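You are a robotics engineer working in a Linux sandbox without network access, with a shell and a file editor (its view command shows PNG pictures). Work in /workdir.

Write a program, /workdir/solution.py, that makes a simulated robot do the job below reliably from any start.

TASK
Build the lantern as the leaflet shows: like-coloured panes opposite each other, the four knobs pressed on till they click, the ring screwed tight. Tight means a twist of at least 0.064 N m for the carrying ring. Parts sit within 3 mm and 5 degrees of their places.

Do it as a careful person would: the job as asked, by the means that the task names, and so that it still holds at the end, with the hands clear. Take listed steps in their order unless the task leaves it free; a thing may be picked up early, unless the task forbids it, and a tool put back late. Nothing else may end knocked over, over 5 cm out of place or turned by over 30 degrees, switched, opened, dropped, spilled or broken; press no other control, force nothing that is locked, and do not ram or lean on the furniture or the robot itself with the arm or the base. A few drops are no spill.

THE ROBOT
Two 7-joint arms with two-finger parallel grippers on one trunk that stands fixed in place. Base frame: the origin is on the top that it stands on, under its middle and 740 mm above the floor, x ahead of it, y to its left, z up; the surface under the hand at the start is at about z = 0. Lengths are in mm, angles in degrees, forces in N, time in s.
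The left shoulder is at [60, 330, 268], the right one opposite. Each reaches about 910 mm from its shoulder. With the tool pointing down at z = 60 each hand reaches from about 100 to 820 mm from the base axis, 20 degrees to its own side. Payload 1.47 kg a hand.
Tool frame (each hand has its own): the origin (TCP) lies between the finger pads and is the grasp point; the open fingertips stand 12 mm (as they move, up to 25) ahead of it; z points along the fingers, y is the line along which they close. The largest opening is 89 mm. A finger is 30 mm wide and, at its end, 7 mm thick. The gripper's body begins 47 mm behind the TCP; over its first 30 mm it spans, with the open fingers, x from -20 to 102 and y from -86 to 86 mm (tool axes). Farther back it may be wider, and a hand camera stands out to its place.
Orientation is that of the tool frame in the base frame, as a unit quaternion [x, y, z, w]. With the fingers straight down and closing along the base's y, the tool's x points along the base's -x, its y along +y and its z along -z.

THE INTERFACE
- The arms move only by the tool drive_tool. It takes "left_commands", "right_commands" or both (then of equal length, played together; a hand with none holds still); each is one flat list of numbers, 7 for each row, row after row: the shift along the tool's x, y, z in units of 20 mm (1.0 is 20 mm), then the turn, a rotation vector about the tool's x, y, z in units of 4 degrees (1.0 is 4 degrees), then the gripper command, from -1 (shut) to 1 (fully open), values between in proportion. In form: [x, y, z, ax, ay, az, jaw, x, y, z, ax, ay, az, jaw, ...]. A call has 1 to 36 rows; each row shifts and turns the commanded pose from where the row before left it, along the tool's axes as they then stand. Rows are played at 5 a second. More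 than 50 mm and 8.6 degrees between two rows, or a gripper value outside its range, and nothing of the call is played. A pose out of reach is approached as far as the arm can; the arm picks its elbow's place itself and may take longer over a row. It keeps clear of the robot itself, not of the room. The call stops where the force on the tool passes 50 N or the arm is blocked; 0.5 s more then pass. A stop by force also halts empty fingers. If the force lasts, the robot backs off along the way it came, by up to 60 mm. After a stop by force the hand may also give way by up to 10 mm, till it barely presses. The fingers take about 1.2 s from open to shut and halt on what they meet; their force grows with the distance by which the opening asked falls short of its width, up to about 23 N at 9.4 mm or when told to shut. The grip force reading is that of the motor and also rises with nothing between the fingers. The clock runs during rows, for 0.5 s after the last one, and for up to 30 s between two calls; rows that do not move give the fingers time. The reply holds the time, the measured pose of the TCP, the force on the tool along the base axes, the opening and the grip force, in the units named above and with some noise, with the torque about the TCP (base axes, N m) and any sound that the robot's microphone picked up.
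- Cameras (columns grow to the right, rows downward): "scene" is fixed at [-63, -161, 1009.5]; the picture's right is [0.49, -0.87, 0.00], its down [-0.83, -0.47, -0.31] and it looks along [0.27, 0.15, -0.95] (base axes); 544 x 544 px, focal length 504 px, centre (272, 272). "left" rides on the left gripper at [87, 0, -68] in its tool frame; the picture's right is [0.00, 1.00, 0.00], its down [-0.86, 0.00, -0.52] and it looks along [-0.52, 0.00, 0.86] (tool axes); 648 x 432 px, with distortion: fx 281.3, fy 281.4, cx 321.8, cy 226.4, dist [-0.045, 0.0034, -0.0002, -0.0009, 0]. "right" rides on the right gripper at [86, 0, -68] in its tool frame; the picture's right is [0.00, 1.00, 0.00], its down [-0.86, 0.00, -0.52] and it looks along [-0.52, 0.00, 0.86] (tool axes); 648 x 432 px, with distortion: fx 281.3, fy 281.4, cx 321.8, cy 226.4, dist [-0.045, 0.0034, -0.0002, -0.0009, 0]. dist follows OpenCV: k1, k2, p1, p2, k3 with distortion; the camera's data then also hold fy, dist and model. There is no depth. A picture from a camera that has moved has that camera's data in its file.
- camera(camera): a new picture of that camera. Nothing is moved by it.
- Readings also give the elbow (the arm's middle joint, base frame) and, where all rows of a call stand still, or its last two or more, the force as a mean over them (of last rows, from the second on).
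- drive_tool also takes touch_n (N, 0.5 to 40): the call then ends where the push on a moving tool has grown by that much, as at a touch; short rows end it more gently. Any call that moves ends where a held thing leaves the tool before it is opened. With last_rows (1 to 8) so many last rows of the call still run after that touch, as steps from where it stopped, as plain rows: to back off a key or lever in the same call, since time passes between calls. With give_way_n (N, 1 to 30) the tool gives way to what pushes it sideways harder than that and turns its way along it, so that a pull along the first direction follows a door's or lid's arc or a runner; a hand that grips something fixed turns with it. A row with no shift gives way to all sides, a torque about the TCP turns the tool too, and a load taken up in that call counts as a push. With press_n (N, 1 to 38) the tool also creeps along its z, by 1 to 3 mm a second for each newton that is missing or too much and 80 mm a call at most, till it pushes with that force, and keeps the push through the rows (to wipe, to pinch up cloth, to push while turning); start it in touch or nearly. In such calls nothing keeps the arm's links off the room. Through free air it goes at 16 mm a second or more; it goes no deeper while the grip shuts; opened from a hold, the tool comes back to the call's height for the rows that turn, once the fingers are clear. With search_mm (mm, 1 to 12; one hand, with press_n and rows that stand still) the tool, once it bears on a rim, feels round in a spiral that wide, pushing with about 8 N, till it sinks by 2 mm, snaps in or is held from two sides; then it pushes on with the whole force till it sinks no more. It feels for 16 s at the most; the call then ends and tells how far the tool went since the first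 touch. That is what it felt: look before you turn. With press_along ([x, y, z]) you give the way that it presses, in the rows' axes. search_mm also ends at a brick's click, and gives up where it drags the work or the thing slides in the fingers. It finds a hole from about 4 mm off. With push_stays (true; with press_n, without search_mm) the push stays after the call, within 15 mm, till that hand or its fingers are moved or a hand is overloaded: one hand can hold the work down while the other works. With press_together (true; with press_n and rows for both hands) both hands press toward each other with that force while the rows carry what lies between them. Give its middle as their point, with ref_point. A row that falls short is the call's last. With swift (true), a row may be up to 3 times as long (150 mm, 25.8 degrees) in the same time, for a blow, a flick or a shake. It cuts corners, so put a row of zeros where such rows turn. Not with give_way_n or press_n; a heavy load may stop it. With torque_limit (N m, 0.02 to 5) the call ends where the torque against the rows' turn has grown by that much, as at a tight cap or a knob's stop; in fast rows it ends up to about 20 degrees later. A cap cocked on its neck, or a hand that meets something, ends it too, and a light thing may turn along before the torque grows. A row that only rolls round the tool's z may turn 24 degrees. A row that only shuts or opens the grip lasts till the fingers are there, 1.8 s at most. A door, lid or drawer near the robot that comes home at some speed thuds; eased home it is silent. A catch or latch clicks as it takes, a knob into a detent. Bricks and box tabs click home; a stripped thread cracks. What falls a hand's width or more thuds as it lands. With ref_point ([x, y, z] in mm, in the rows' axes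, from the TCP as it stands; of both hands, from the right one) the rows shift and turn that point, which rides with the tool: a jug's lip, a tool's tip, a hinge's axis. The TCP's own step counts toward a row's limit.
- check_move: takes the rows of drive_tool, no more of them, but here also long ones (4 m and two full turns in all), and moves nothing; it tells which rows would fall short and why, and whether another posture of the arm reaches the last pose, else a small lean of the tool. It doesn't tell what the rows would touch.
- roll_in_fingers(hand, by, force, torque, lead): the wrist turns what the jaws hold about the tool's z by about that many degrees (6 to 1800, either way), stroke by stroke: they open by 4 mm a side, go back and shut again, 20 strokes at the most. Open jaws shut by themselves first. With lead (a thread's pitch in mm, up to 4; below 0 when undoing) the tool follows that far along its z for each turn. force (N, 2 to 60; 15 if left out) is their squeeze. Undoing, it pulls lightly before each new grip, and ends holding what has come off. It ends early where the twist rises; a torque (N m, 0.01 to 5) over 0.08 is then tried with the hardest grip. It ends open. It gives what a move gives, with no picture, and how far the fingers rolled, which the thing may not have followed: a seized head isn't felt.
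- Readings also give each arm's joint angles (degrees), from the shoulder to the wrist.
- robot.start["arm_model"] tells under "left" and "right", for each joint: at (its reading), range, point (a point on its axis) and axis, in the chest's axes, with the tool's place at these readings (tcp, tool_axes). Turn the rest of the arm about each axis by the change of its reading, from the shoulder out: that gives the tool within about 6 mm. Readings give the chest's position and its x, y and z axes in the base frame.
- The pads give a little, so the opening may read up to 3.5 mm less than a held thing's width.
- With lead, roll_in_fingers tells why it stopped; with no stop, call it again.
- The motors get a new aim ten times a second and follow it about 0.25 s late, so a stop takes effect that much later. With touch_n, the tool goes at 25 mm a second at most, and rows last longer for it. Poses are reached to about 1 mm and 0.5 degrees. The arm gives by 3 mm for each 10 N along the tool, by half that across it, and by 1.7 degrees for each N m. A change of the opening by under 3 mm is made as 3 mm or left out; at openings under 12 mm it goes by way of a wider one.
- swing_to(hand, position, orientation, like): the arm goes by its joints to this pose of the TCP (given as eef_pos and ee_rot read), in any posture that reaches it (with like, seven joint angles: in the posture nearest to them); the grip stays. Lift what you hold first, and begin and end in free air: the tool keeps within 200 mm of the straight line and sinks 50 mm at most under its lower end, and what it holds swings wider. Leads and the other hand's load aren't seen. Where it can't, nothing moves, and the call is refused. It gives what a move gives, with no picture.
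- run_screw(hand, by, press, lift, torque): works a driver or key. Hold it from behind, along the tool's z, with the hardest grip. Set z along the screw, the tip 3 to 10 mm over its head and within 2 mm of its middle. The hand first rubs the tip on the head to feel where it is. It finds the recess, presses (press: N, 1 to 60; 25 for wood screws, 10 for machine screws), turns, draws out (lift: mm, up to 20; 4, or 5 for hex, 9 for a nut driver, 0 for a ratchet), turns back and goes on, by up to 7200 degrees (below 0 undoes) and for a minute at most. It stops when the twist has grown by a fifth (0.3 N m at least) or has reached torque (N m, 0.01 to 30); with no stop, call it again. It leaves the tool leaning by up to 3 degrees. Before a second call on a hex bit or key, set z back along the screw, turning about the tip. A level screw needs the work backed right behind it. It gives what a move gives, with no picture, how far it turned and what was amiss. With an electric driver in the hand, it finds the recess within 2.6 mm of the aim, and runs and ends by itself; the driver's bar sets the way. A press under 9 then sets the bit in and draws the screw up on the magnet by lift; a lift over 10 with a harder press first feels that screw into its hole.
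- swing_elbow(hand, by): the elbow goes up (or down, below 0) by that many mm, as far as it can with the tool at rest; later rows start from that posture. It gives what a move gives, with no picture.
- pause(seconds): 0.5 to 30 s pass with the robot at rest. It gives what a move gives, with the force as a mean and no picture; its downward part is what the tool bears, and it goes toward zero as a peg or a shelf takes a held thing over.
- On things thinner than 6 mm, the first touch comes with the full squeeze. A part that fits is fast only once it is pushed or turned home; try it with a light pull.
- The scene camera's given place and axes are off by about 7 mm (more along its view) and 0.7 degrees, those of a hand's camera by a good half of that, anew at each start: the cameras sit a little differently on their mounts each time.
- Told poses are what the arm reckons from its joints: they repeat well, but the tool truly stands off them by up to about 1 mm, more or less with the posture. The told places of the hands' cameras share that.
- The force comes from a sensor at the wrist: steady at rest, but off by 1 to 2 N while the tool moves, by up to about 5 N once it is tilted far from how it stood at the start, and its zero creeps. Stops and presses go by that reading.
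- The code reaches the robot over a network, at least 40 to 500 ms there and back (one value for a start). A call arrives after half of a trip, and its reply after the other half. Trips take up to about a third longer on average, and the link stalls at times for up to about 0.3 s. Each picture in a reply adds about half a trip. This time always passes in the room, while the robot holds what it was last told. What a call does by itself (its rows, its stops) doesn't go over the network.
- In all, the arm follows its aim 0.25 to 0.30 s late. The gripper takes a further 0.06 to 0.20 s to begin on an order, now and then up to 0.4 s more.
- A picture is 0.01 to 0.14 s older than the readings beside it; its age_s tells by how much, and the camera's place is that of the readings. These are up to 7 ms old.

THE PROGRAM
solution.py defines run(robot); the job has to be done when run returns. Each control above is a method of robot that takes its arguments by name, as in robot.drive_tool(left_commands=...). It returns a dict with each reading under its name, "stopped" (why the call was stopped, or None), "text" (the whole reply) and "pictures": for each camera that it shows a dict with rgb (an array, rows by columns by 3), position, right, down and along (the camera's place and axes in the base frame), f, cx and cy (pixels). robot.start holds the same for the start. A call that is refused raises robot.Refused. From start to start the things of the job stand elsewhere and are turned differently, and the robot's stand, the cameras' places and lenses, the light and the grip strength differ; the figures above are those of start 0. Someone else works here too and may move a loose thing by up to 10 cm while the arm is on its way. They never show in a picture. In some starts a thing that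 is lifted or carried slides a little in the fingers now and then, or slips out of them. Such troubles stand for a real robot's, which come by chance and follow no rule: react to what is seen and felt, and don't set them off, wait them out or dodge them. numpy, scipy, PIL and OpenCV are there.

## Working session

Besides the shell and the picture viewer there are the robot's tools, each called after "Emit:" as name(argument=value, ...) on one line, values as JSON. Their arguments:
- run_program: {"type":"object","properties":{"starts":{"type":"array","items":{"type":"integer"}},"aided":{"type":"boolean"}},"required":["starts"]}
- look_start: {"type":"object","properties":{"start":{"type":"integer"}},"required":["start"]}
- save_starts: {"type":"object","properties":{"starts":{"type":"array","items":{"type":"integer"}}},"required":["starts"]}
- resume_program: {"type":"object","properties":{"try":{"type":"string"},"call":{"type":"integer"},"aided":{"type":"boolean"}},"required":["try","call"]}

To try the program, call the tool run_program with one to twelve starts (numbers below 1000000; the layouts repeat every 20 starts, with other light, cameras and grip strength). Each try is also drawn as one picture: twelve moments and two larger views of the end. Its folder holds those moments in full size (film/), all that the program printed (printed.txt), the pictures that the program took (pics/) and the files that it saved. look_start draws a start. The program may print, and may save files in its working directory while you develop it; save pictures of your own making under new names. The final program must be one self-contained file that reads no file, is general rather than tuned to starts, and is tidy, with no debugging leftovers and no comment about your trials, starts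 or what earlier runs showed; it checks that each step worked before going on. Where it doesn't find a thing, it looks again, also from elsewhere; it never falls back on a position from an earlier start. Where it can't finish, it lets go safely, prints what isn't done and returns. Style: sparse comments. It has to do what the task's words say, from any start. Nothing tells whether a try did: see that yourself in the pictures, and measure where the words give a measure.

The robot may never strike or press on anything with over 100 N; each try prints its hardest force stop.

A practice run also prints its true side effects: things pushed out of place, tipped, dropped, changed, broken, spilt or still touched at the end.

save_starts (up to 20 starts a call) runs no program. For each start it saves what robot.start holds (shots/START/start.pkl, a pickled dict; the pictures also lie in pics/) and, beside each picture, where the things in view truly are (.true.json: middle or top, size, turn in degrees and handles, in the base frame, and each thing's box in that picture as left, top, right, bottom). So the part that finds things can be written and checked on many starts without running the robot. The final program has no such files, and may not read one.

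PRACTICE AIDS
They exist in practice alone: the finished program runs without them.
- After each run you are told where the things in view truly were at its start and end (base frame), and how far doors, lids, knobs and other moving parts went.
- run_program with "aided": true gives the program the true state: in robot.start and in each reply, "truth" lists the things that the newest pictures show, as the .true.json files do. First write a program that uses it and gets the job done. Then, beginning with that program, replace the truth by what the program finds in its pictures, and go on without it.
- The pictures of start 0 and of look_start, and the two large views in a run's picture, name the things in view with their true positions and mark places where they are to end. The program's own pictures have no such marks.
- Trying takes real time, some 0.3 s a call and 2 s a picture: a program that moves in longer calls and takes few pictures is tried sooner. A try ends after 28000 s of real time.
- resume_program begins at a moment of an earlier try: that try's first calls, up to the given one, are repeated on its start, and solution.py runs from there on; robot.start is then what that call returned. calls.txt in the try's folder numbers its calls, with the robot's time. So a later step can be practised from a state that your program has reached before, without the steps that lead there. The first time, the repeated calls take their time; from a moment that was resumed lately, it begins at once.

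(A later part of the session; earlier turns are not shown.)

```bash
cd /workdir; cat src/p3*.py
```

```text
# ---------------------------------------------------------------- pictures

class Lens:
    """Corrections to the told place of a hand's camera."""

    def __init__(self):
        self.fix = np.zeros(6)
        self.offsets = []
        self.felt = np.array([-0.38, -0.25, 4.1])


def ramp(value, low, high):
    return np.clip((value - low) / (high - low), 0, 1)


class View:
    """One picture of a hand's camera."""

    def __init__(self, picture, lens, tcp, opening):
        self.rgb = picture['rgb']
        self.focal = np.array([picture['f'], picture.get('fy', picture['f'])], float)
        self.centre = np.array([picture['cx'], picture['cy']], float)
        self.dist = np.array(picture.get('dist', np.zeros(5)), float)
        told = shift(*picture['position'])
        axes = np.array([picture['right'], picture['down'], picture['along']]).T
        told[:3, :3] = Rotation.from_matrix(axes).as_matrix()
        self.told = told @ inverse(CAMERA)
        self.lens, self.opening = lens, opening
        lens.offsets.append(self.told[:3, 3] - tcp)
        self.classify()
        self.place()

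    @property
    def image(self):
        return cv2.GaussianBlur(self.rgb.astype(np.float32), (0, 0), 0.6)

    def map(self, material):
        return self.maps[material] / np.float32(64)

    def place(self, fix=None):
        fix = self.lens.fix if fix is None else fix
        self.tool = shift(*-np.median(self.lens.offsets, 0)) @ self.told
        pose = nudged(self.tool @ shift(*CAMERA[:3, 3]), fix)
        self.origin, self.axes = pose[:3, 3], pose[:3, :3] @ CAMERA[:3, :3]
        return self

    def classify(self):
        """Maps of the materials, with the felt's colour as the white balance."""
        image = self.image
        levels = np.log(image + 4)
        tone = np.dstack([levels[..., 0] - levels[..., 1], levels[..., 2] - levels[..., 1], levels[..., 1]])
        green = (tone[..., 0] < -0.22) & (tone[..., 1] > -0.45) & (tone[..., 2] > 3.2)
        if green.mean() > 0.08:
            self.lens.felt = np.median(tone[green], 0)
        red, blue, light = np.moveaxis(tone - self.lens.felt, 2, 0)
        ground = green | (np.abs(red - 0.58) < 0.05) & (np.abs(blue - 0.05) < 0.05)
        if ground.mean() > 0.03:
            light = light - np.median(light[ground])
        felt, copper = ramp(red, 0.3, 0.16), ramp(red, 0.75, 0.9)
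        grey = ramp(blue, 0.1, 0.2) * ramp(image[..., 1], 225, 190)
        gold = 0.6 * np.clip((0.63 - red - blue) / 0.21, -1, 1.3) + 0.4 * np.clip(light / 0.8, -0.3, 2)
        gold = np.maximum(gold, ramp(image[..., 1], 190, 225)) * (1 - felt) * (1 - copper) * (1 - grey)
        maps = {'felt': 2 * felt - 1, 'dark': 2 * ramp(light, -0.35, -0.75) - 1, 'red': red,
                'white': 2 * ramp(np.abs(red - 0.38) + np.abs(blue - 0.26), 0.2, 0.1) * ramp(light, 0.1, 0.4) - 1,
                'green': 2 * ramp(blue + 0.3 * red, -0.06, -0.2) * ramp(red, 0.45, 0.3) - 1,
                'gold': gold * ramp(light, -0.9, -0.3), 'copper': (2 * copper - 1) * ramp(light, -1.6, -1.0)}
        for outline in cv2.findContours((maps['copper'] > 0.3).astype(np.uint8), cv2.RETR_EXTERNAL, cv2.CHAIN_APPROX_SIMPLE)[0]:
            cv2.drawContours(maps['copper'], [outline], -1, 1, cv2.FILLED)
        maps['brass'] = 2 * ramp(maps['gold'], 0.2, 0.7) - 1
        self.maps = {name: (64 * values).round().clip(-127, 127).astype(np.int8) for name, values in maps.items()}

    def project(self, points):
        seen = (points - self.origin) @ self.axes
        plane = seen[..., :2] / seen[..., 2:].clip(1)
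        x, y = plane[..., :1], plane[..., 1:]
        r = (x * x + y * y).clip(0, 4)
        k1, k2, p1, p2, k3 = self.dist
        skew = np.concatenate([2 * p1 * x * y + p2 * (r + 2 * x * x), p1 * (r + 2 * y * y) + 2 * p2 * x * y], -1)
        return (plane * (1 + r * (k1 + r * (k2 + r * k3))) + skew) * self.focal + self.centre

    def rays(self, pixels):
        plane = ((np.asarray(pixels, float) - self.centre) / self.focal).reshape(-1, 1, 2)
        plane = cv2.undistortPoints(plane, np.eye(3), self.dist).reshape(-1, 2)
        return np.c_[plane, np.ones(len(plane))] @ self.axes.T

    def on_level(self, pixels, z):
        rays = self.rays(pixels)
        return self.origin + rays * (z - self.origin[2]) / rays[:, 2:].clip(None, -1e-3)

    def inside(self, pixels, margin=4):
        return ((pixels > margin) & (pixels < np.array(self.rgb.shape[1::-1]) - margin - 1)).all(-1)

    def sample(self, image, pixels):
        pixels = np.atleast_3d(pixels if pixels.ndim == 3 else pixels[None]).clip(-9, 9999).astype(np.float32)
        return cv2.remap(image, pixels, None, cv2.INTER_LINEAR)

    def shows(self, points, boxes):
        """Which of the points lie in the picture and behind neither the fingers nor a box."""
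        shown = self.inside(self.project(points), 8) & ((points - self.origin) @ self.axes[:, 2] > 30)
        for box in list(boxes) + self.fingers():
            shown &= ~box.hides(self.origin, points - self.origin, 0, 0.97)
        return shown

    def fingers(self):
        return gripper_boxes(self.tool, self.opening)[:6]

    def hidden(self, boxes, margin):
        """Which pixels show one of the boxes."""
        rows, columns = self.rgb.shape[:2]
        rays = self.rays(grid(np.arange(0.5, rows, 2), np.arange(0.5, columns, 2))[:, ::-1])
        rays /= length(rays)[:, None]
        mask = np.zeros(len(rays), np.uint8)
        for box in boxes:
            towards = box.pose[:3, 3] - self.origin
            near = (rays @ towards) ** 2 > towards @ towards - length(box.half + margin) ** 2
            mask[near] |= box.hides(self.origin, rays[near], margin)
        return cv2.resize(mask.reshape(-1, (columns + 1) // 2), (columns, rows), interpolation=cv2.INTER_NEAREST) > 0


# ---------------------------------------------------------------- fitting edges

def line(a, b, step=1.5, gap=0.0):
    """Points on an edge: each row holds a place and the edge's direction."""
    a, b = np.array(a, float), np.array(b, float)
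    way = (b - a) / length(b - a)
    places = a + span(gap, length(b - a) - gap, step)[:, None] * way
    return np.c_[places, np.tile(way, (len(places), 1))]


def rectangle(x, y, z, step, gap=1.5):
    corners = [(x[0], y[0], z), (x[1], y[0], z), (x[1], y[1], z), (x[0], y[1], z)]
    return np.vstack([line(a, b, step, gap) for a, b in zip(corners, corners[1:] + corners[:1])])


def upright(edges, y):
    """Level edges stood up in the plane at y."""
    return placed(shift(y=y) @ turn(x=90), edges)


def rim(radius, z, count, x=0.0, y=0.0):
    around = circle(1, 0, count)
    return np.c_[around * radius + (x, y, z), np.cross(UP, around)]


def placed(pose, edges):
    return np.c_[moved(pose, edges[:, :3]), edges[:, 3:] @ pose[:3, :3].T]


def finger_edges(opening):
    end, edges = fingertip(opening), []
    for side in (1, -1):
        inner, outer = side * (opening / 2 + 0.12), side * (opening / 2 + 6.97)
        edges += [line((15.07, inner + 2.9 * side, end - 1.73), (15.07, outer - side, end - 1.73), 0.6),
                  line((16, outer, end - 4), (16, outer, end - 11)),
                  line((11, inner, end - 1.41), (-10, inner, end - 1.41), 2.4),
                  line((-14.71, inner, end - 6), (-14.71, inner, end - 30), 2.7)]
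    return np.vstack(edges)


def normals(view, edges):
    pixels = view.project(edges[:, :3])
    way = view.project(edges[:, :3] + 0.2 * edges[:, 3:]) - pixels
    return pixels, way[:, ::-1] * (1, -1) / (length(way)[:, None] + 1e-9)


def find_edges(view, edges, reach):
    """The strongest step within reach of each edge point: its pixel, normal and weight."""
    pixels, across = normals(view, edges)
    steps = np.arange(-reach - 1, reach + 1.01, 0.5)
    profile = view.sample(view.image, pixels[:, None] + steps[None, :, None] * across[:, None])
    slope, steps = length(profile[:, 2:] - profile[:, :-2]), steps[1:-1]
    best = np.argmax((slope * np.exp(-0.5 * (steps / reach) ** 2))[:, 1:-1], 1) + 1
    a, b, c = (slope[np.arange(len(best)), best + k] for k in (-1, 0, 1))
    offset = steps[best] + 0.5 * np.clip(0.5 * (a - c) / np.minimum(a - 2 * b + c, -1e-3), -1, 1)
    good = view.inside(pixels, reach + 2) & (b > 5) & (b >= a) & (b >= c)
    return pixels + offset[:, None] * across, across, good * np.minimum(1, b / 15)


def fit_edges(views, model, guess, spread, reaches=(5, 3, 2, 2)):
    """Fits model(parameters, view) to the pictures; also gives the share of its edges that is matched."""
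    values, prior = np.array(guess, float), 1 / np.array(spread, float) ** 2
    for reach in reaches:
        found = [find_edges(view, model(values, view), reach) for view in views]
        trust = np.concatenate([weight for _, _, weight in found])

        def errors(trial):
            places = [view.project(model(trial, view)[:, :3]) for view in views]
            return np.concatenate([((at - seen) * across).sum(1) for at, (seen, across, _) in zip(places, found)])

        error = errors(values)
        slopes = np.array([errors(values + step) - error for step in np.eye(len(values)) * 0.01]) / 0.01
        change = np.zeros(len(values))
        for _ in range(6):
            weighted = slopes * trust / (1 + ((error + change @ slopes) * 4 / reach) ** 2)
            change = -np.linalg.solve(weighted @ slopes.T + np.diag(prior), weighted @ error + (values - guess) * prior)
        values = values + change
    return values, np.mean((np.abs(errors(values)) < 0.8) & (trust > 0.3))


def fit_pose(views, edges, pose, spread, reaches=(5, 3, 2, 2)):
    step, matched = fit_edges(views, lambda step, view: placed(nudged(pose, step), edges), np.zeros(6), spread, reaches)
    return nudged(pose, step), matched


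def edge_strength(view, edges, offsets, width, most):
    """For each offset, how strong the picture's steps are under the shifted edges."""
    image, across, strength = view.image, normals(view, edges)[1] * width, []
    for some in np.array_split(offsets, len(offsets) // 500 + 1):
        pixels = view.project(edges[None, :, :3] + some[:, None])
        slope = length(view.sample(image, pixels + across) - view.sample(image, pixels - across))
        strength.append((np.minimum(slope, most) * view.inside(pixels)).sum(1))
    return np.concatenate(strength)


def seek_pose(view, edges, pose, reach, spread, boxes=(), reaches=(4, 3, 2, 2)):
    """Fits the edges that the picture can show, after a search so far along each of the pose's axes."""
    edges = edges[view.shows(moved(pose, edges[:, :3]), boxes)]
    if len(edges) < 20:
        return pose, 0.0
    offsets = grid(*[span(-size, size, 0.6) for size in reach])
    pose = pose @ shift(*offsets[np.argmax(edge_strength(view, placed(pose, edges), offsets @ pose[:3, :3].T, 1, 40))])
    return fit_pose([view], edges, pose, spread, reaches)


def seek_bowl(view, pose, reach, leans):
    """Fits the burner's rim and as much of its floor as shows through the rim, from several starting leans."""
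    floor, fits = rim(14.85, 17, 70), []
    for x, y in leans:
        start = pose @ shift(z=28) @ turn(x, y) @ shift(z=-28)
        eye = moved(inverse(start), view.origin)
        crossing = floor[:, :2] + (eye[:2] - floor[:, :2]) * 15 / (eye[2] - 17)
        edges = np.vstack([rim(20.85, 32, 30), rim(19.35, 32, 30), floor[length(crossing) < 18]])
        fits.append(seek_pose(view, edges, start, reach, [2, 2, 2, 4, 4, 0.01], reaches=(3, 2, 1.5, 1.5)))
    return max(fits, key=lambda fit: fit[1])


PLINTH_HEIGHT = 38
PLINTH_EDGES = np.vstack([rectangle((-56.05, 56.05), (-56.05, 56.05), PLINTH_HEIGHT, 4)] + [
    rectangle((43 * i - 5.25, 43 * i + 5.25), (43 * j - 5.25, 43 * j + 5.25), PLINTH_HEIGHT, 1.5) for i, j in CORNERS])
ROOF_EDGES = np.vstack([rectangle((-56, 56), (-56, 56), 3, 4)] + [rim(3.9, 3, 14, 43 * i, 43 * j) for i, j in CORNERS])
POST_TOP_EDGES = np.vstack([rectangle((3.5 * i, 6.1 * i), (3.5 * j, 6.1 * j), 111.3, 0.7, 0.6) for i, j in CORNERS])
# Posts and panes are seen from their +x side.
POST_EDGES = np.vstack([POST_TOP_EDGES] + [edge for y in (1, -1) for edge in (
    line((7, 7 * y, 40), (7, 7 * y, 75), 5), line((7, 2.6 * y, 108), (7, 6.4 * y, 108), 0.4),
    line((7, 7 * y, 108), (6.1, 6.1 * y, 111.3), 0.7, 0.5), line((7, 2 * y, 108), (6.1, 3.5 * y, 111.3), 0.7, 0.5))])
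PANE_TOP_EDGES = np.vstack([line((-37, y, 93), (37, y, 93), 5) for y in (1.5, -1.5)]
                           + [line((x, -0.6, 93), (x, 0.6, 93), 0.15) for x in (39, -39)])

OVALS = np.vstack([rim(1, 0, 16)[np.arange(16) % 4 > 0] * np.tile((8.5, 11.3, 1), 2) + (20.67 * i, 46.5 + 27 * j, 0, 0, 0, 0)
                   for i, j in product((-1, 0, 1), repeat=2)])
PANE_FACE = upright(np.vstack([rectangle((-39, 39), (0, 93), 0, 4), rectangle((-31, 31), (6, 87), 0, 4), OVALS]), 1.4)
POST_FACE = np.vstack([line((-3.5, 4.6, 0.4), (3.5, 4.6, 0.4), 0.7)] + [edge for x in (1, -1) for edge in (
    line((7 * x, 7, 19), (7 * x, 7, 105), 5), line((2 * x, 7, 19), (2 * x, 7, 105), 7), line((0, 7, 16), (6.4 * x, 7, 16), 1),
    line((5 * x, 5, 3), (5 * x, 5, 13), 1), line((2.6 * x, 7, 108), (6.4 * x, 7, 108), 1), line((2.7 * x, 0, 114), (2.7 * x, 0, 119), 1))])


def seek_pane(view, pose):
    """How a pane has shifted and slid in the fingers, from its corners and the joint in its frame."""
    offsets, image = grid(span(-5, 5, 0.25), [0], span(-32, 3, 0.5)), view.image
    score = -offsets[:, 0] ** 2 / 12 - np.minimum(offsets[:, 2] ** 2 / 3, 1)
    for x, z, weight in ((39, 0, 1.5), (39, 93, 1.5), (31, 93, 1), (-39, 93, 0.7)):
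        pixels = view.project(moved(pose, offsets[:, None] + grid([x], span(-0.8, 0.8, 0.4), [z])))
        a, b, c = (view.sample(image, pixels + (0, row)).mean(1) for row in (-1.5, 0, 1.5))
        clarity = np.hypot(length(a - c), length(a - 2 * b + c)) * view.inside(pixels).all(1)
        score += weight * np.log1p(clarity.clip(0, 60) / 3)
    return pose @ shift(*offsets[np.argmax(score)])


def calibrate_on_fingers(lens, views):
    """Finds where the camera sits on its mount from the fingers' outline."""
    offsets = grid(*[span(-12, 12, 1)] * 3)
    score = 0
    for view in views:
        edges = placed(view.place(np.zeros(6)).tool, finger_edges(view.opening))
        score = score + edge_strength(view, edges, -offsets @ view.tool[:3, :3].T, 2, 30)

    def model(fix, view):
        return placed(view.place(fix).tool, finger_edges(view.opening))

    fits = []
    for _ in range(4):
        best = offsets[np.argmax(score)]
        score[length(offsets - best) < 4] = 0
        fits.append(fit_edges(views, model, [*best, 0, 0, 0], [5] * 3 + [0.5] * 3, (4, 3, 2, 2)))
    lens.fix, matched = max(fits, key=lambda fit: fit[1])
    for view in views:
        view.place()
    return matched


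def calibrate_on_plinth(lens, views, plinth):
    """Refines the camera's place and the plinth's pose together."""
    def model(values, view):
        view.place(values[6:])
        fingers = placed(view.tool, finger_edges(view.opening))
        return np.vstack([placed(nudged(plinth, values), PLINTH_EDGES), fingers])

    values, matched = fit_edges(views, model, [0] * 6 + list(lens.fix), [5, 5, 3, 1, 1, 3] + [3] * 3 + [1] * 3)
    lens.fix = values[6:]
    for view in views:
        view.place()
    return nudged(plinth, values), matched
```

```bash
cd /workdir; cat src/p4.py
```

```text
# ---------------------------------------------------------------- loose parts and their outlines

def lathe(profile):
    return [np.vstack([circle(r0, z0), circle(r1, z1)]) for (z0, r0), (z1, r1) in zip(profile, profile[1:])]


def brick(x, y, low, high):
    return grid((-x, x), (-y, y), (low, high))


def hoop(radius, tube, height):
    ball = np.vstack([circle(tube, 0, 8), circle(tube, 0, 8)[:, [0, 2, 1]], circle(tube, 0, 8)[:, [2, 0, 1]]])
    knots = circle(radius, 0, 12)[:, [0, 2, 1]] + (0, 0, height)
    return [np.vstack([a + ball, b + ball]) for a, b in zip(knots, np.roll(knots, 1, 0))]


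class Kind:
    """A sort of part.

    pieces: convex pieces of its outline; solids: (half x, half y, low, high, round) for keeping clear;
    lying: the tilt of its axis and the height of its middle where it lies flat;
    period: the turn about its axis after which it looks the same.
    """

    def __init__(self, name, material, pieces, solids, lying, period):
        self.name, self.material, self.solids, self.lying, self.period = name, material, solids, lying, period
        self.symmetric = period < 90
        self.points = np.vstack(pieces)
        self.cuts = np.cumsum([0] + [len(piece) for piece in pieces])
        self.half = np.ptp(self.points, axis=0) / 2
        self.middle = np.array([0, 0, self.half[2]])
        self.cloud = np.vstack([self.points] + [grid(span(-x, x, 14), span(-y, y, 14), span(low, high, 14))
                                                for x, y, low, high, rounded in solids if not rounded and x > 6])

    def pose(self, middle, direction, slope, roll=90):
        return flat(*middle, direction) @ turn(y=slope) @ turn(z=roll) @ shift(*-self.middle)


KNOB = Kind('knob', 'brass', lathe([(0, 7), (3, 7), (5.5, 5.6), (9, 8), (17, 8), (22, 4.2), (26, 0.8)]),
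            [(8, 8, 0, 20, True), (5, 5, 20, 26, True)], (87, 8), 20)
RING = Kind('ring', 'brass', lathe([(0, 9.5), (8, 9.3), (13, 7), (16, 4)]) + hoop(15, 3.1, 30),
            [(9.5, 9.5, 0, 16, True), (18, 3, 21, 39, False), (13, 3, 15, 48, False)], (99, 6.3), 180)
BURNER = Kind('burner', 'copper',
              lathe([(32, 2), (30, 21), (20, 20.3), (14.5, 17.8), (11, 14), (8.5, 11), (5, 15), (0, 14.7)]),
              [(16, 16, 0, 12, True), (21, 21, 12, 32, True)], (76, 18.5), 20)
POST = Kind('post', 'brass', [brick(5, 5, 0, 16), brick(7, 7, 16, 111)] + lathe([(111, 3), (124, 1.5)]),
            [(5, 5, 0, 16, False), (7, 7, 16, 111, False), (3, 3, 111, 124, True)], (90, 7), 90)
PANE = Kind('pane', 'brass', [brick(39, 1.5, 0, 93)], [(39, 1.5, 0, 93, False)], (90, 1.5), 180)
ROOF = Kind('roof', 'brass', [brick(56, 56, 0, 3)] + lathe([(3, 34), (18, 32), (38, 11), (54, 12), (65, 2.5)]),
            [(56, 56, 0, 3, False), (34, 34, 3, 26, True), (25, 25, 26, 37, True), (12, 12, 37, 54, True),
             (2.5, 2.5, 54, 65, True)], (0, 32.5), 90)
PLINTH = Kind('plinth', 'brass', [brick(64, 64, 0, 24), brick(56, 56, 24, 38)] + lathe([(38, 21), (43, 21)]),
              [(64, 64, 0, 24, False), (56, 56, 24, 38, False), (21, 21, 38, 43, True)], (0, 21.5), 90)
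LANTERN = Kind('lantern', 'brass', [brick(64, 64, 0, 197)],
               [(64, 64, 0, 24, False), (56, 56, 24, 162, False), (25, 25, 162, 197, True)], (0, 98), 90)
SMALL = (KNOB, RING, BURNER)
LONG = (POST, PANE)


class Part:
    """state is one of racked, loose, held, offered, fitted and lost."""

    def __init__(self, kind, pose, score=0.0, state='loose'):
        self.kind, self.pose, self.score, self.state = kind, pose, score, state
        self.home = pose
        self.leaning = self.inspected = self.handy = self.sought = self.red = False

    def lose(self, near):
        self.pose, self.state = near, 'lost'
        self.leaning = self.inspected = self.handy = self.sought = False

    def locate(self, pose):
        self.pose, self.state, self.inspected = pose, 'loose', True
        if self.kind in LONG and tilt(pose) < 9 and length(self.middle[:2] - self.home[:2, 3]) < 5 and self.middle[2] < 86 - 18 * (self.kind is PANE):
            self.pose, self.state = self.home, 'racked'

    @property
    def upright(self):
        return tilt(self.pose) < (40 if self.kind is BURNER else 12)

    @property
    def middle(self):
        return moved(self.pose, self.kind.middle)

    def boxes(self):
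        return [Box(self.pose, (-x, x), (-y, y), (low, high), x * rounded) for x, y, low, high, rounded in self.kind.solids]


class Patch:
    """An enlarged cut of a material map, on which outlines are drawn and scored."""
    ZOOM = 3

    def __init__(self, view, kind, middle, values, room=16):
        self.view, self.kind = view, kind
        scale = view.focal[0] / max(30, (middle - view.origin) @ view.axes[:, 2])
        self.area = (self.ZOOM * scale) ** -2
        size = int(min(200, (length(kind.half) + room) * scale))
        self.corner = np.round(view.project(middle)) - size
        warp = np.c_[np.eye(2) / self.ZOOM, self.corner]
        self.values = cv2.warpAffine(values, warp, (2 * size * self.ZOOM,) * 2,
                                     flags=cv2.INTER_LINEAR | cv2.WARP_INVERSE_MAP)

    def outline(self, pose):
        pixels = (self.view.project(moved(pose, self.kind.points)) - self.corner) * self.ZOOM
        pixels = (pixels.clip(-2000, 2000) * 16).astype(np.int32)
        mask = np.zeros(self.values.shape, np.uint8)
        # A standing burner's wall mirrors the ground: only its top counts.
        cuts = self.kind.cuts[:2] if self.kind is BURNER and pose[2, 2] > 0.95 else self.kind.cuts
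        for first, last in zip(cuts, cuts[1:]):
            cv2.fillConvexPoly(mask, cv2.convexHull(pixels[first:last]), 1, cv2.LINE_8, 4)
        return mask

    def score(self, pose):
        mask = self.outline(pose)
        return cv2.mean(self.values, mask)[0] * cv2.countNonZero(mask) * self.area

    def slide(self, pose):
        """The pose shifted, on its level, to where its outline fits best."""
        mask = self.outline(pose)
        x, y, width, height = cv2.boundingRect(mask)
        if not width:
            return pose, 0.0
        match = cv2.matchTemplate(self.values[::2, ::2].copy(),
                                  mask[y:y + height:2, x:x + width:2].astype(np.float32), cv2.TM_CCORR)
        _, best, _, at = cv2.minMaxLoc(match)
        middle = moved(pose, self.kind.middle)
        pixel = self.view.project(middle) + (2 * np.array(at) - (x, y)) / self.ZOOM
        return shift(*(self.view.on_level(pixel, middle[2])[0] - middle)) @ pose, 4 * best * self.area

    def fill(self, pose):
        """How wholly the outline is filled with the material where it can be seen, up to 1."""
        mask = self.outline(pose)
        return cv2.mean(self.values, mask)[0] / max(0.35, cv2.mean(np.abs(self.values), mask)[0])

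    def contrast(self, pose):
        """How much more of the material lies inside the outline than around it, from 0 to 2."""
        mask = self.outline(pose)
        width = 2 * int(3 / np.sqrt(self.area)) + 1
        around = cv2.dilate(mask, np.ones((width, width), np.uint8)) - mask
        return cv2.mean(self.values, mask)[0] - cv2.mean(self.values, around)[0]


def fit_outline(patches, posed, count, stiffness=0.0):
    """The pose posed(step) whose outline fits best; a unit step should move it by about a millimetre."""
    def misfit(step):
        return np.sum(stiffness * step ** 2) - np.mean([patch.score(posed(step)) for patch in patches])

    best = np.zeros(count)
    for size in (2.0, 0.8):
        simplex = best + np.vstack([np.zeros(count), np.eye(count) * size])
        found = minimize(misfit, best, method='Nelder-Mead',
                         options={'initial_simplex': simplex, 'xatol': size / 10, 'fatol': 1, 'maxfev': 40 * count})
        best = found.x
    return Part(patches[0].kind, posed(best), -found.fun)


def refine(patches, pose, free):
    """Fits the outline: on its level only, or free in all directions."""
    kind = patches[0].kind
    middle = moved(pose, kind.middle)
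    swing = np.degrees(1 / kind.half[2])
    level_axis = turn(z=heading(pose[:3, 2]))[:3, 1]

    def posed(step):
        x, y, yaw, z, lean, roll = np.r_[step, np.zeros(6 - len(step))]
        about = flat(x, y, z, yaw * swing) @ turn(*level_axis * lean * swing)
        return shift(*middle) @ about @ shift(*-middle) @ pose @ turn(z=6 * roll)

    return fit_outline(patches, posed, (5 if kind.symmetric else 6) if free else 3)


def hunt(fields, kind, places):
    """The pose at which a post or a pane best explains each picture's maps of brass and glass, by a random search."""
    rng = np.random.default_rng(len(places))
    if kind is POST:
        sketch = grid([0], [0], span(-58, 58, 5))
    else:
        sketch = np.vstack([upright(rectangle((-35, 35), (-43.5, 43.5), 0, 12), 0)[:, :3], grid(span(-26, 26, 13), [0], span(-35, 35, 12))])
    layers = ((kind is PANE) & (np.abs(sketch) < (30, 1, 40)).all(1)).astype(int)

    def values(points, blur):
        return [view.sample(cv2.GaussianBlur(field, (0, 0), blur), view.project(points)) for view, field in fields.items()]

    def scores(middles, turns, blur):
        points, total = sketch @ turns.transpose(0, 2, 1) + middles[:, None], 0
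        for view, seen in zip(fields, values(points, blur)):
            rays = np.einsum('ni,nij->nj', middles - view.origin, turns)
            area = (length(rays[:, :2]) if kind is POST else np.abs(rays[:, 1])) / length(rays)
            total = total + (0.3 + 0.7 * area) * seen[:, np.arange(len(layers)), layers].mean(1)
        return total - 0.1 * (kind.half[1] - 2 - points[..., 2].min(1)).clip(0)

    density = np.sum(values(places[:len(places) // 100 * 100].reshape(-1, 100, 3), 3), 0)[..., layers[-1]].ravel() ** 6.0 + 1e-9
    middles = places[rng.choice(len(density), 20000, p=density.astype(float) / density.sum(dtype=float))]
    turns = Rotation.random(len(middles), rng).as_matrix()
    best = np.argsort(-scores(middles, turns, 4))
    for size, count in zip(np.geomspace(9, 1.2, 18), np.geomspace(200, 12, 18).astype(int)):
        tries = 3000 // count
        parents, sizes = np.repeat(best[:count], tries), np.tile(np.linspace(0, 1.3 * size, tries), count)
        steps = rng.normal(size=(len(parents), 6)) * sizes[:, None] * ((0.6, 0.6, 2, 1, 1, 0) if kind is POST else 1)
        middles = middles[parents] + np.einsum('nij,nj->ni', turns[parents], steps[:, :3])
        turns = turns[parents] @ Rotation.from_rotvec(steps[:, 3:], degrees=True).as_matrix()
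        score = scores(middles, turns, max(3 if kind is POST else 1.5, 0.45 * size)).reshape(count, tries)
        best = (np.arange(count) * tries + score.argmax(1))[np.argsort(-score.max(1))]
    pose = shift(*middles[best[0]])
    pose[:3, :3] = turns[best[0]]
    return pose @ shift(*-kind.middle)


def facing_edges(view, kind, pose, boxes):
    """The edges of a post or a pane that a picture shows."""
    eye = moved(inverse(pose), view.origin) - kind.middle
    edges = [placed(turn(z=yaw), POST_FACE if kind is POST else PANE_FACE) for yaw in range(0, 360, kind.period)
             if eye @ turn(z=yaw)[:3, 1] > 0.25 * length(eye)]
    edges = np.vstack([np.zeros((0, 6))] + edges + [POST_TOP_EDGES] * int(kind is POST and eye[2] > 0.7 * length(eye)))
    return edges[view.shows(moved(pose, edges[:, :3]), boxes)]


def fit_faces(views, kind, pose, boxes, spread):
    """Fits a post or a pane to the pictures, turning it about its middle; also gives the share of edges matched."""
    edges = {view: facing_edges(view, kind, pose, boxes) for view in views}
    views = [view for view in views if len(edges[view]) > 30]
    if not views:
        return pose, 0.0

    def posed(step):
        return nudged(pose @ shift(*kind.middle), step) @ shift(*-kind.middle)

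    step, matched = fit_edges(views, lambda step, view: placed(posed(step), edges[view]), np.zeros(6), spread, (4, 3, 2, 2))
    return posed(step), matched


def seek_standing(views, near, boxes):
    """As fit_faces, for a post that may stand upright near a pose: on the tray, the rack or the plinth, or in a hole."""
    start = flat(*near[:2, 3], 24, heading(near[:3, 0]))
    offsets = grid(span(-20, 20, 1), span(-20, 20, 1), np.array([12, 16, 32, 50]) - 24)
    edges = {view: placed(start, facing_edges(view, POST, start, boxes)) for view in views}
    score = sum(edge_strength(view, edges[view], offsets, 1, 25) for view in views if len(edges[view]))
    start = shift(*offsets[np.argmax(score)]) @ start
    fits = [fit_faces(views, POST, start @ turn(z=roll), boxes, [2, 2, 1, 0.3, 0.3, 8]) for roll in range(0, 90, 15)]
    return max(fits, key=lambda fit: fit[1])


def fit_long(views, kind, pose, boxes):
    """As fit_faces, from a rough pose in which a post may be rolled or the wrong way round."""
    starts, steep = [pose], kind is POST and abs(pose[2, 2]) > 0.7
    if kind is POST:
        ways = product((0, 180), [0], (-3, 3))
        if steep:
            ways = product(np.array([0, -6, 6]) + 180 * (pose[2, 2] < 0), (0, -6, 6), (-5, 3))
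        ends = [pose @ shift(z=62 + slide) @ turn(x=x) @ turn(y=y) @ shift(z=-62) for x, y, slide in ways]
        starts = [end @ turn(z=roll) for end in ends for roll in range(0, 90, 18)]
    fits = [fit_faces(views, kind, start, boxes, [3, 3, 4, 3, 3, 8]) for start in starts]
    return max(fits + [seek_standing(views, pose, boxes)] if steep else fits, key=lambda fit: fit[1])


def fit_crosswise(view, kind, held):
    """As fit_faces, for a post or a pane that may have shifted and swung between the fingers."""
    closing = np.abs(held[1, :3])
    starts = [view.tool @ shift(x, 0, z + 20) @ turn(y=swing) @ shift(z=-20) @ held for x, z, swing in grid((0, -4, 4), (0, -3, 3), (0, -6, 6))]
    fits = [fit_faces([view], kind, start, (), np.r_[4 - 3.7 * closing, 0.3 + 4 * closing]) for start in starts]
    return max(fits, key=lambda fit: fit[1])


def guesses(patch, place, level, leaning):
    """Poses of a part near a place, the best fitting first: lying or standing, or else leaning on something."""
    kind = patch.kind
    slope, height = kind.lying
    if not leaning:
        rests = [(slope, 0, height, 360), (0, 0, kind.half[2], kind.period)] + [(134, 0, 10.5, 360)] * (kind is KNOB)
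    elif kind.symmetric:
        rests = [(slope + lean, 0, height + 2, 360) for lean in (22, -22)]
    else:
        rests = [(slope + lean, roll, height + 7, 360) for lean, roll in ((20, -30), (20, 30), (10, -55), (10, 55), (-20, 0))]
    poses = [kind.pose((*place[:2], level + height), direction, slope, 90 + roll)
             for slope, roll, height, most in rests for direction in range(0, most, 20)]
    return sorted((Part(kind, *patch.slide(pose)) for pose in poses), key=lambda part: -part.score)
```

```bash
cd /workdir; cat src/p5.py
```

```text
# ---------------------------------------------------------------- the table and what stands on it

FELT = 12
FELT_EDGES = rectangle((-114, 114), (-354, 354), FELT, 8)
POST_HOLES = [shift(70, 170 + 50 * i, 16) for i in range(4)]
PANE_SLOTS = [shift(40, -163 - 50 * i, 16.3) for i in range(4)]
ROOF_REST = shift(-50, 250, 20)
PEGS = [(85, -85)] + [(-63, -150 - 50 * i) for i in range(4)]
LEAFLET_LEAN = turn(y=28.7)
LEAFLET_EDGES = placed(LEAFLET_LEAN, np.vstack(
    [line((0, -210, 1), (0, 210, 1), 8)] + [line((0, y, 1), (0, y, 200), 8) for y in (-210, 210)]))
COUNTS = {BURNER: 1, KNOB: 4, RING: 1}
WORK_AREA = (40, 680), (-620, 680)


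def from_above(views, material, z, step, boxes=()):
    """A material's map on one level: the mean over the pictures that show each place."""
    x, y = (np.arange(*limits, step) for limits in WORK_AREA)
    points = grid(x, y, [z]).reshape(len(x), len(y), 3)
    total, count = 0, 0
    for view in views:
        pixels = view.project(points)
        shown = view.inside(pixels) & (view.sample(view.map('dark'), pixels) < 0.5)
        total = total + shown * view.sample(view.map(material), pixels)
        count = count + shown
    values = total / np.maximum(count, 1)
    for box in boxes:
        values[box.distance(points) < 0] = -1
    return values.astype(np.float32), points


def best_match(values, points, shape, radius, yaws):
    """The flat pose at which the weights shape(x, y) agree best with the map, and how well, up to 1."""
    step = points[1, 0, 0] - points[0, 0, 0]
    side = np.arange(-(radius // step), radius // step + 1) * step
    best = -np.inf, None
    for yaw in yaws:
        weights = shape(*moved(turn(z=-yaw), grid(side, side, [0])).T[:2]).reshape(len(side), -1).astype(np.float32)
        match = cv2.filter2D(values, -1, weights / np.abs(weights).sum(), borderType=cv2.BORDER_CONSTANT)
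        at = np.unravel_index(np.argmax(match), match.shape)
        if match[at] > best[0]:
            best = match[at], flat(*points[at][:2], 0, yaw)
    return best[1], best[0]


def framed(half_x, half_y, band):
    def shape(x, y):
        out = np.maximum(np.abs(x) - half_x, np.abs(y) - half_y)
        return (out < 0) * 1.0 - (out >= 0) * (out < band)
    return shape


def find_tray(views):
    pose, match = best_match(*from_above(views, 'felt', FELT, 4), framed(114, 354, 20), 400, range(-16, 17))
    pose, matched = fit_pose(views, FELT_EDGES, pose, [6, 6, 0.01, 0.01, 0.01, 1], (4, 3, 2, 2))
    if match < 0.2 or matched < 0.08:
        raise Failed('the tray is not seen')
    return pose


def find_leaflet(views):
    def front(x, y):
        return (np.abs(y) < 210) * (np.abs(x) < 14) * np.sign(x) - (np.abs(np.abs(y) - 220) < 10) * (np.abs(x - 5) < 5)

    pose, match = best_match(*from_above(views, 'white', 0, 3), front, 240, range(-24, 25))
    if match < 0.3:
        return None
    return fit_pose(views, LEAFLET_EDGES, pose, [5, 15, 0.01, 0.01, 0.01, 2], (10, 6, 4, 2))[0]


def four_holes(view, place):
    """The flat pose near a place at which one picture shows dark holes at the four corners, and how clearly."""
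    side = span(-100, 100, 1)
    points = (grid(side, side, [0]) + place).reshape(len(side), len(side), 3)
    pixels = view.project(points)
    light = np.log(view.sample(view.image, pixels)[..., 1] + 4)
    holes = cv2.morphologyEx(light, cv2.MORPH_BLACKHAT, np.ones((15, 15), np.uint8)).clip(0, 0.5) * view.inside(pixels)
    holes = cv2.GaussianBlur(holes.astype(np.float32), (0, 0), 2.5)
    best = 0, np.eye(4)
    for yaw in np.arange(0, 90, 1.5):
        corners = np.round(moved(turn(z=yaw), [(43 * i, 43 * j, 0) for i, j in CORNERS])).astype(int)
        match = np.sort([holes[65 + x:136 + x, 65 + y:136 + y] for x, y, _ in corners], 0)[:3].mean(0)
        x, y = np.unravel_index(np.argmax(match), match.shape)
        if match[x, y] > best[0]:
            best = match[x, y], flat(*points[65 + x, 65 + y], yaw)
    return best[1], best[0]


def fit_plate(views, place, edges, height):
    """Fits the plinth's or the roof's top plate, which may lie tilted over the tray's edge."""
    fits = []
    for view in views:
        pose, clarity = four_holes(view, place)
        if clarity > 0.08:
            ray = (pose[:3, 3] - view.origin) / (view.origin[2] - place[2])
            for drop in (0, 6, 12, 18):
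                start = raised(shift(*ray * drop) @ pose, -height)
                start = fit_pose([view], edges, start, [4, 4, 3, 5, 5, 2], (4, 3, 2))[0]
                fits.append(fit_pose(views, edges, start, [3, 3, 4, 3, 3, 2], (4, 3, 2, 2)))
    return max(fits, key=lambda fit: fit[1], default=(None, 0))


class Scene:
    """What is known of the table: the tray, the leaflet and every part."""

    def __init__(self, hands):
        self.tray = self.leaflet = None
        self.hands, self.parts, self.berth = hands, [], (100, 195)
        self.stand = [cylinder(np.eye(4), 62, 0, 230), cylinder(shift(-20), 60, 0, 1100)]
        self.bases = [cylinder(shift(*hand.base[:2]), 72, 0, 335) for hand in hands]

    def of(self, kind, *states):
        return [part for part in self.parts if part.kind is kind and (not states or part.state in states)]

    def small_parts(self):
        return [part for kind in SMALL for part in self.of(kind, 'loose')]

    def standing(self, without=()):
        return [part for part in self.parts if part.state not in ('held', 'lost') and part not in without]

    def backdrop(self):
        return [] if self.leaflet is None else [Box(self.leaflet @ LEAFLET_LEAN, (0, 150), (-210, 210), (0, 302))]

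    def furniture(self):
        boxes = self.stand + self.bases + self.backdrop()
        if self.tray is not None:
            boxes += [Box(self.tray, (-5, 85), (-335, -141), (0, 32)), Box(self.tray, (55, 85), (149, 346), (0, 32))]
            boxes += [Box(self.tray, (-100, 0), (y - 5, y + 5), (0, 20)) for y in (225, 275)]
            boxes += [cylinder(self.tray @ shift(*peg), 2.5, 0, 24) for peg in PEGS]
        return boxes

    def ground(self):
        tray = [] if self.tray is None else [Box(self.tray, (-120, 120), (-360, 360), (-20, FELT))]
        return tray + [block(np.eye(4), 2000, -500, 0)]

    def things(self, without=()):
        return self.furniture() + [box for part in self.standing(without) for box in part.boxes()]

    def other_arm(self, hand):
        """The other arm's shoulder, and all of that arm while it holds a part out."""
        others = [other for other in self.hands if hand and other.name != hand.name]
        return [box for other in others for box in [cylinder(shift(*other.base[:2]), *self.berth, 340)]
                + (other.boxes() if other.offering else [])]

    def obstacles(self, without=(), hand=None):
        return self.ground() + self.things(without) + self.other_arm(hand)

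    def arm_room(self, hand, joints):
        """By how much the forearm and wrist stay clear in these postures; the robot itself may be passed more closely."""
        middles, radii = hand.arm.balls(joints)
        others = [box for box in self.ground() + self.things() if box not in self.stand + self.bases]
        return min(clearance(middles, radii, others, 10), clearance(middles, radii * 0 + 45, self.stand + self.other_arm(hand), 10))

    def later(self, kind, site):
        """The scene as it will be when a small part's turn has come, with a wide berth round the other arm."""
        later = copy(self)
        later.berth = 122, 0
        if kind is BURNER:
            later.parts = self.standing(self.of(PLINTH)) + [Part(PLINTH, site)]
        else:
            later.parts = self.of(KNOB, 'loose') + self.of(RING, 'loose') + [Part(LANTERN, site)]
        return later

    def height(self):
        return max([140] + [moved(part.pose, part.kind.points)[:, 2].max() for part in self.standing()])

    def from_edge(self, place):
        """How far a place lies outside the tray's edge; below 0 on the tray."""
        x, y, _ = np.abs(moved(inverse(self.tray), place))
        return max(x - 120, y - 360)

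    def level(self, place):
        return FELT if self.from_edge(place) < 0 else 0

    def stock_racks(self):
        for kind, places in ((POST, POST_HOLES), (PANE, PANE_SLOTS), (ROOF, [ROOF_REST])):
            self.parts += [Part(kind, self.tray @ place, state='racked') for place in places]

    def find_plate(self, views, kind):
        """The pose of the plinth or the roof, or None."""
        edges, height = (PLINTH_EDGES, PLINTH_HEIGHT) if kind is PLINTH else (ROOF_EDGES, 3)
        others = [block(part.pose, 75, -100, 100) for part in self.standing(self.of(kind)) if part.kind in (PLINTH, ROOF)]
        values, points = from_above(views, 'brass', FELT + height, 2, others + self.furniture() * (kind is PLINTH))
        pose, match = best_match(values, points, framed(57, 57, 24), 116, range(0, 90, 6))
        place = pose[:3, 3] + UP * (FELT + height + 8 * (kind is ROOF))
        pose, matched = fit_plate(self.best_views(views, place, self.of(kind))[:3], place, edges, height)
        log(kind.name, match, matched, pose is not None and ps(pose))  #D
        return pose if match > 0.3 and matched > 0.3 else None

    def best_views(self, views, place, without=()):
        """The pictures that show a place, those from the most nearly above and most freely first."""
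        around, boxes = np.vstack([circle(10, 4, 6), circle(22, 4, 6)]) + place, self.things(without)
        seen = [(view.shows(around, boxes).mean(), view) for view in views]
        rank = [(length(view.origin - place) / share ** 2, view) for share, view in seen if share > 0.4]
        return [view for _, view in sorted(rank, key=lambda entry: entry[0])]

    def evidence(self, view, without=()):
        """Maps of where a picture shows loose brass or copper; 0 where a known thing is in the way."""
        known = self.bases + self.backdrop() + [box for part in self.standing(without) for box in part.boxes()]
        shown = ~view.hidden(known, 2.5) & ~view.hidden(view.fingers(), 0)
        border = view.hidden([Box(self.tray, (x, x), (-357, 357), (11, 11)) for x in (-117, 117)]
                             + [Box(self.tray, (-117, 117), (y, y), (11, 11)) for y in (-357, 357)], 3.5)
        brass = np.where(border, ramp(view.map('gold'), 0.6, 1.0) - 0.4, view.map('brass'))
        return {'brass': brass * shown, 'copper': view.map('copper') * shown, 'green': view.map('green') * shown}

    def find_small(self, views, without=()):
        """The small parts in the pictures that are not yet known, the clearest first."""
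        maps = {view: self.evidence(view, without) for view in views}
        found = []
        for material in ('copper', 'brass'):
            tried = []
            for place in spots({view: maps[view][material] for view in views}):
                pair = self.best_views(views, place, without)[:2]
                if (not pair or any(length(place - other) < 12 for other in tried)
                        or any(box.distance(place) < 5 for part in found for box in part.boxes())):
                    continue
                tried.append(place)
                best = None
                for kind in (KNOB, RING) if material == 'brass' else (BURNER,):
                    patches = [Patch(view, kind, place, maps[view][material], 12 + kind.half.max()) for view in pair]
                    part = self.identify(patches, place)
                    if part is not None and (best is None or part.score > 1.3 * best.score):
                        best = part
                found += [best] if best else []
        return distinct(found)

    def traces(self, view, part):
        """Maps of the brass and the glass that a picture may show of a post or a pane, from 0 to 1."""
        maps, colour = self.evidence(view, [part]), 'copper' if part.red else 'green'
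        plates = [plate for plate in self.standing() if plate.kind in (PLINTH, ROOF)]
        tops = [block(plate.pose, 54, 0, 1) if plate.kind is ROOF else block(plate.pose, 54, 37, 38) for plate in plates]
        on_top = view.hidden(tops, 0) & ~view.hidden(self.things(plates + [part])[len(self.furniture()):] + view.fingers(), 2)
        ridges = ramp(np.abs(cv2.Laplacian(np.log(view.image[..., 1] + 4), -1, ksize=3)), 0.05, 0.3)
        brass = np.where(on_top, 2 * ramp(cv2.GaussianBlur(ridges, (0, 0), 2), 0.2, 0.6) - 1, maps['brass'])
        coloured = [box for other in self.standing([part]) if other.kind in (PANE, BURNER) for box in other.boxes()]
        glass = np.where(view.map(colour) * ~view.hidden(coloured + self.backdrop() + self.bases + view.fingers(), 2.5) > 0,
                         view.map(colour), maps[colour])
        glass = cv2.morphologyEx(glass, cv2.MORPH_CLOSE, np.ones((5, 5), np.uint8))
        return np.interp(np.dstack([brass, glass]), (-1, 0, 1), (0, 0.15, 1)).astype(np.float32)

    def find_long(self, views, part, place):
        """The likeliest pose of a fallen post or pane and its match; it is sought around a place, if one is given."""
        limits = WORK_AREA if place is None else [(at - 200, at + 200) for at in place[:2]]
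        places = grid(*[span(*limit, 5) for limit in limits], span(4, 104 if place is not None else 164, 10))
        pose = hunt({view: self.traces(view, part) for view in views}, part.kind, places)
        views = sorted(views, key=lambda view: length(view.origin - moved(pose, part.kind.middle)))[:5]
        pose, matched = fit_long(views, part.kind, pose, self.things([part]))
        if part.kind is POST:
            pose, matched = max((pose, matched), seek_standing(views, part.pose, self.things([part])), key=lambda fit: fit[1])
        log('  found', part.kind.name, ps(pose), 'matched %.2f' % matched)  #D
        corners = moved(pose, part.kind.points)
        pose = raised(pose, max(0, self.level(corners.mean(0)) - corners[:, 2].min()) * (abs(pose[2, 2]) < 0.05))
        # A pane looks the same either way up; its foot is taken to be the end that is nearer to where it fell.
        other = pose @ shift(z=93) @ turn(x=180)
        if part.kind is PANE and (tilt(other) < 45 or tilt(pose) > 45 and length((other - part.pose)[:2, 3]) < length((pose - part.pose)[:2, 3])):
            pose = other
        return pose, matched

    def take_stock(self, views):
        """Gives the small parts that are lost or not yet known the places where the pictures show them."""
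        found = self.find_small(views)
        for kind, count in COUNTS.items():
            self.parts += [Part(kind, None, state='lost') for _ in range(count - len(self.of(kind)))]
            for part, seen in zip(self.of(kind, 'lost'), [part for part in found if part.kind is kind]):
                part.pose, part.leaning, part.state = seen.pose, seen.leaning, 'loose'
                tlog(views, part)  #D

    def tell_colours(self, views):
        """Marks the two redder panes as red."""
        def redness(pane):
            points, boxes = moved(pane.pose, grid(span(-26, 26, 3), [0], span(30, 82, 3))), self.things([pane])
            values = [view.sample(view.map('red'), view.project(points))[0][view.shows(points, boxes)] for view in views
                      if abs(moved(inverse(pane.pose), view.origin)[1]) > 60]
            if not sum(map(len, values)):
                raise Failed('a pane is not seen')
            log('  redness', np.mean(np.concatenate(values)))  #D
            return np.mean(np.concatenate(values))

        for pane in sorted(self.of(PANE), key=redness)[2:]:
            pane.red = True

    def identify(self, patches, place):
        """The part as the patches show it, or None."""
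        kind = patches[0].kind
        near_edge = abs(self.from_edge(place)) < 14 + 2 * kind.half.max()
        levels = (0, FELT) if near_edge else (self.level(place),)
        fits = [refine(patches, guess.pose, False) for level in levels for guess in guesses(patches[0], place, level, False)[:2]]
        part = max(fits, key=lambda fit: fit.score)
        if min(patch.fill(part.pose) for patch in patches) < 0.15 * (not near_edge):
            return None
        floor = self.level(part.middle)
        sunk = abs(moved(part.pose, kind.points)[:, 2].min() - floor) > 3
        starts = [part] + guesses(patches[0], place, 0 if near_edge else floor, True)[:3]
        free = max((refine(patches, start.pose, True) for start in starts), key=lambda fit: fit.score)
        flat_score = part.score  #D
        if len(patches) > 1 and (sunk or free.score > 1.1 * part.score):
            part, part.leaning = free, True
        fill, contrast = np.mean([(patch.fill(part.pose), patch.contrast(part.pose)) for patch in patches], 0)
        log('  ident', kind.name, part.middle, ps(part.pose)[-20:], 'lean', part.leaning, '%.0f/%.0f fill %.2f con %.2f' % (flat_score, free.score, fill, contrast))  #D
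        filled = fill > (0.2 if kind is BURNER else 0.5)
        return part if filled and contrast > 0.8 and -4 < part.middle[2] - floor < 45 else None


def spots(maps):
    """Places where the pictures agree that the material lies on the table or the tray, the strongest first."""
    x, y = (np.arange(*limits, 2) for limits in WORK_AREA)
    best = np.full((len(x), len(y)), -1.0)
    heights = np.zeros(best.shape)
    for z in (8, 20, 30):
        points = grid(x, y, [z]).reshape(len(x), len(y), 3)
        total, count = 0, 0.3
        for view, values in maps.items():
            pixels = view.project(points)
            weight = view.inside(pixels) * (view.origin[2] / length(points - view.origin)) ** 6
            seen = view.sample(values, pixels)
            total, count = total + weight * seen, count + weight * np.abs(seen)
        blobs = cv2.GaussianBlur(total / count, (0, 0), 2)
        heights[blobs > best] = z
        best = np.maximum(best, blobs)
    found = []
    while best.max() > 0.1 and len(found) < 40:
        i, j = np.unravel_index(np.argmax(best), best.shape)
        found.append(np.array([x[i], y[j], heights[i, j]]))
        cv2.circle(best, (int(j), int(i)), 7, -1, -1)
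    return found


def distinct(parts):
    """The best of each group of sightings that overlap."""
    kept = []
    for part in sorted(parts, key=lambda part: -part.score):
        if all(min(box.distance(part.middle) for box in other.boxes()) > 4 for other in kept):
            kept.append(part)
    return kept
```

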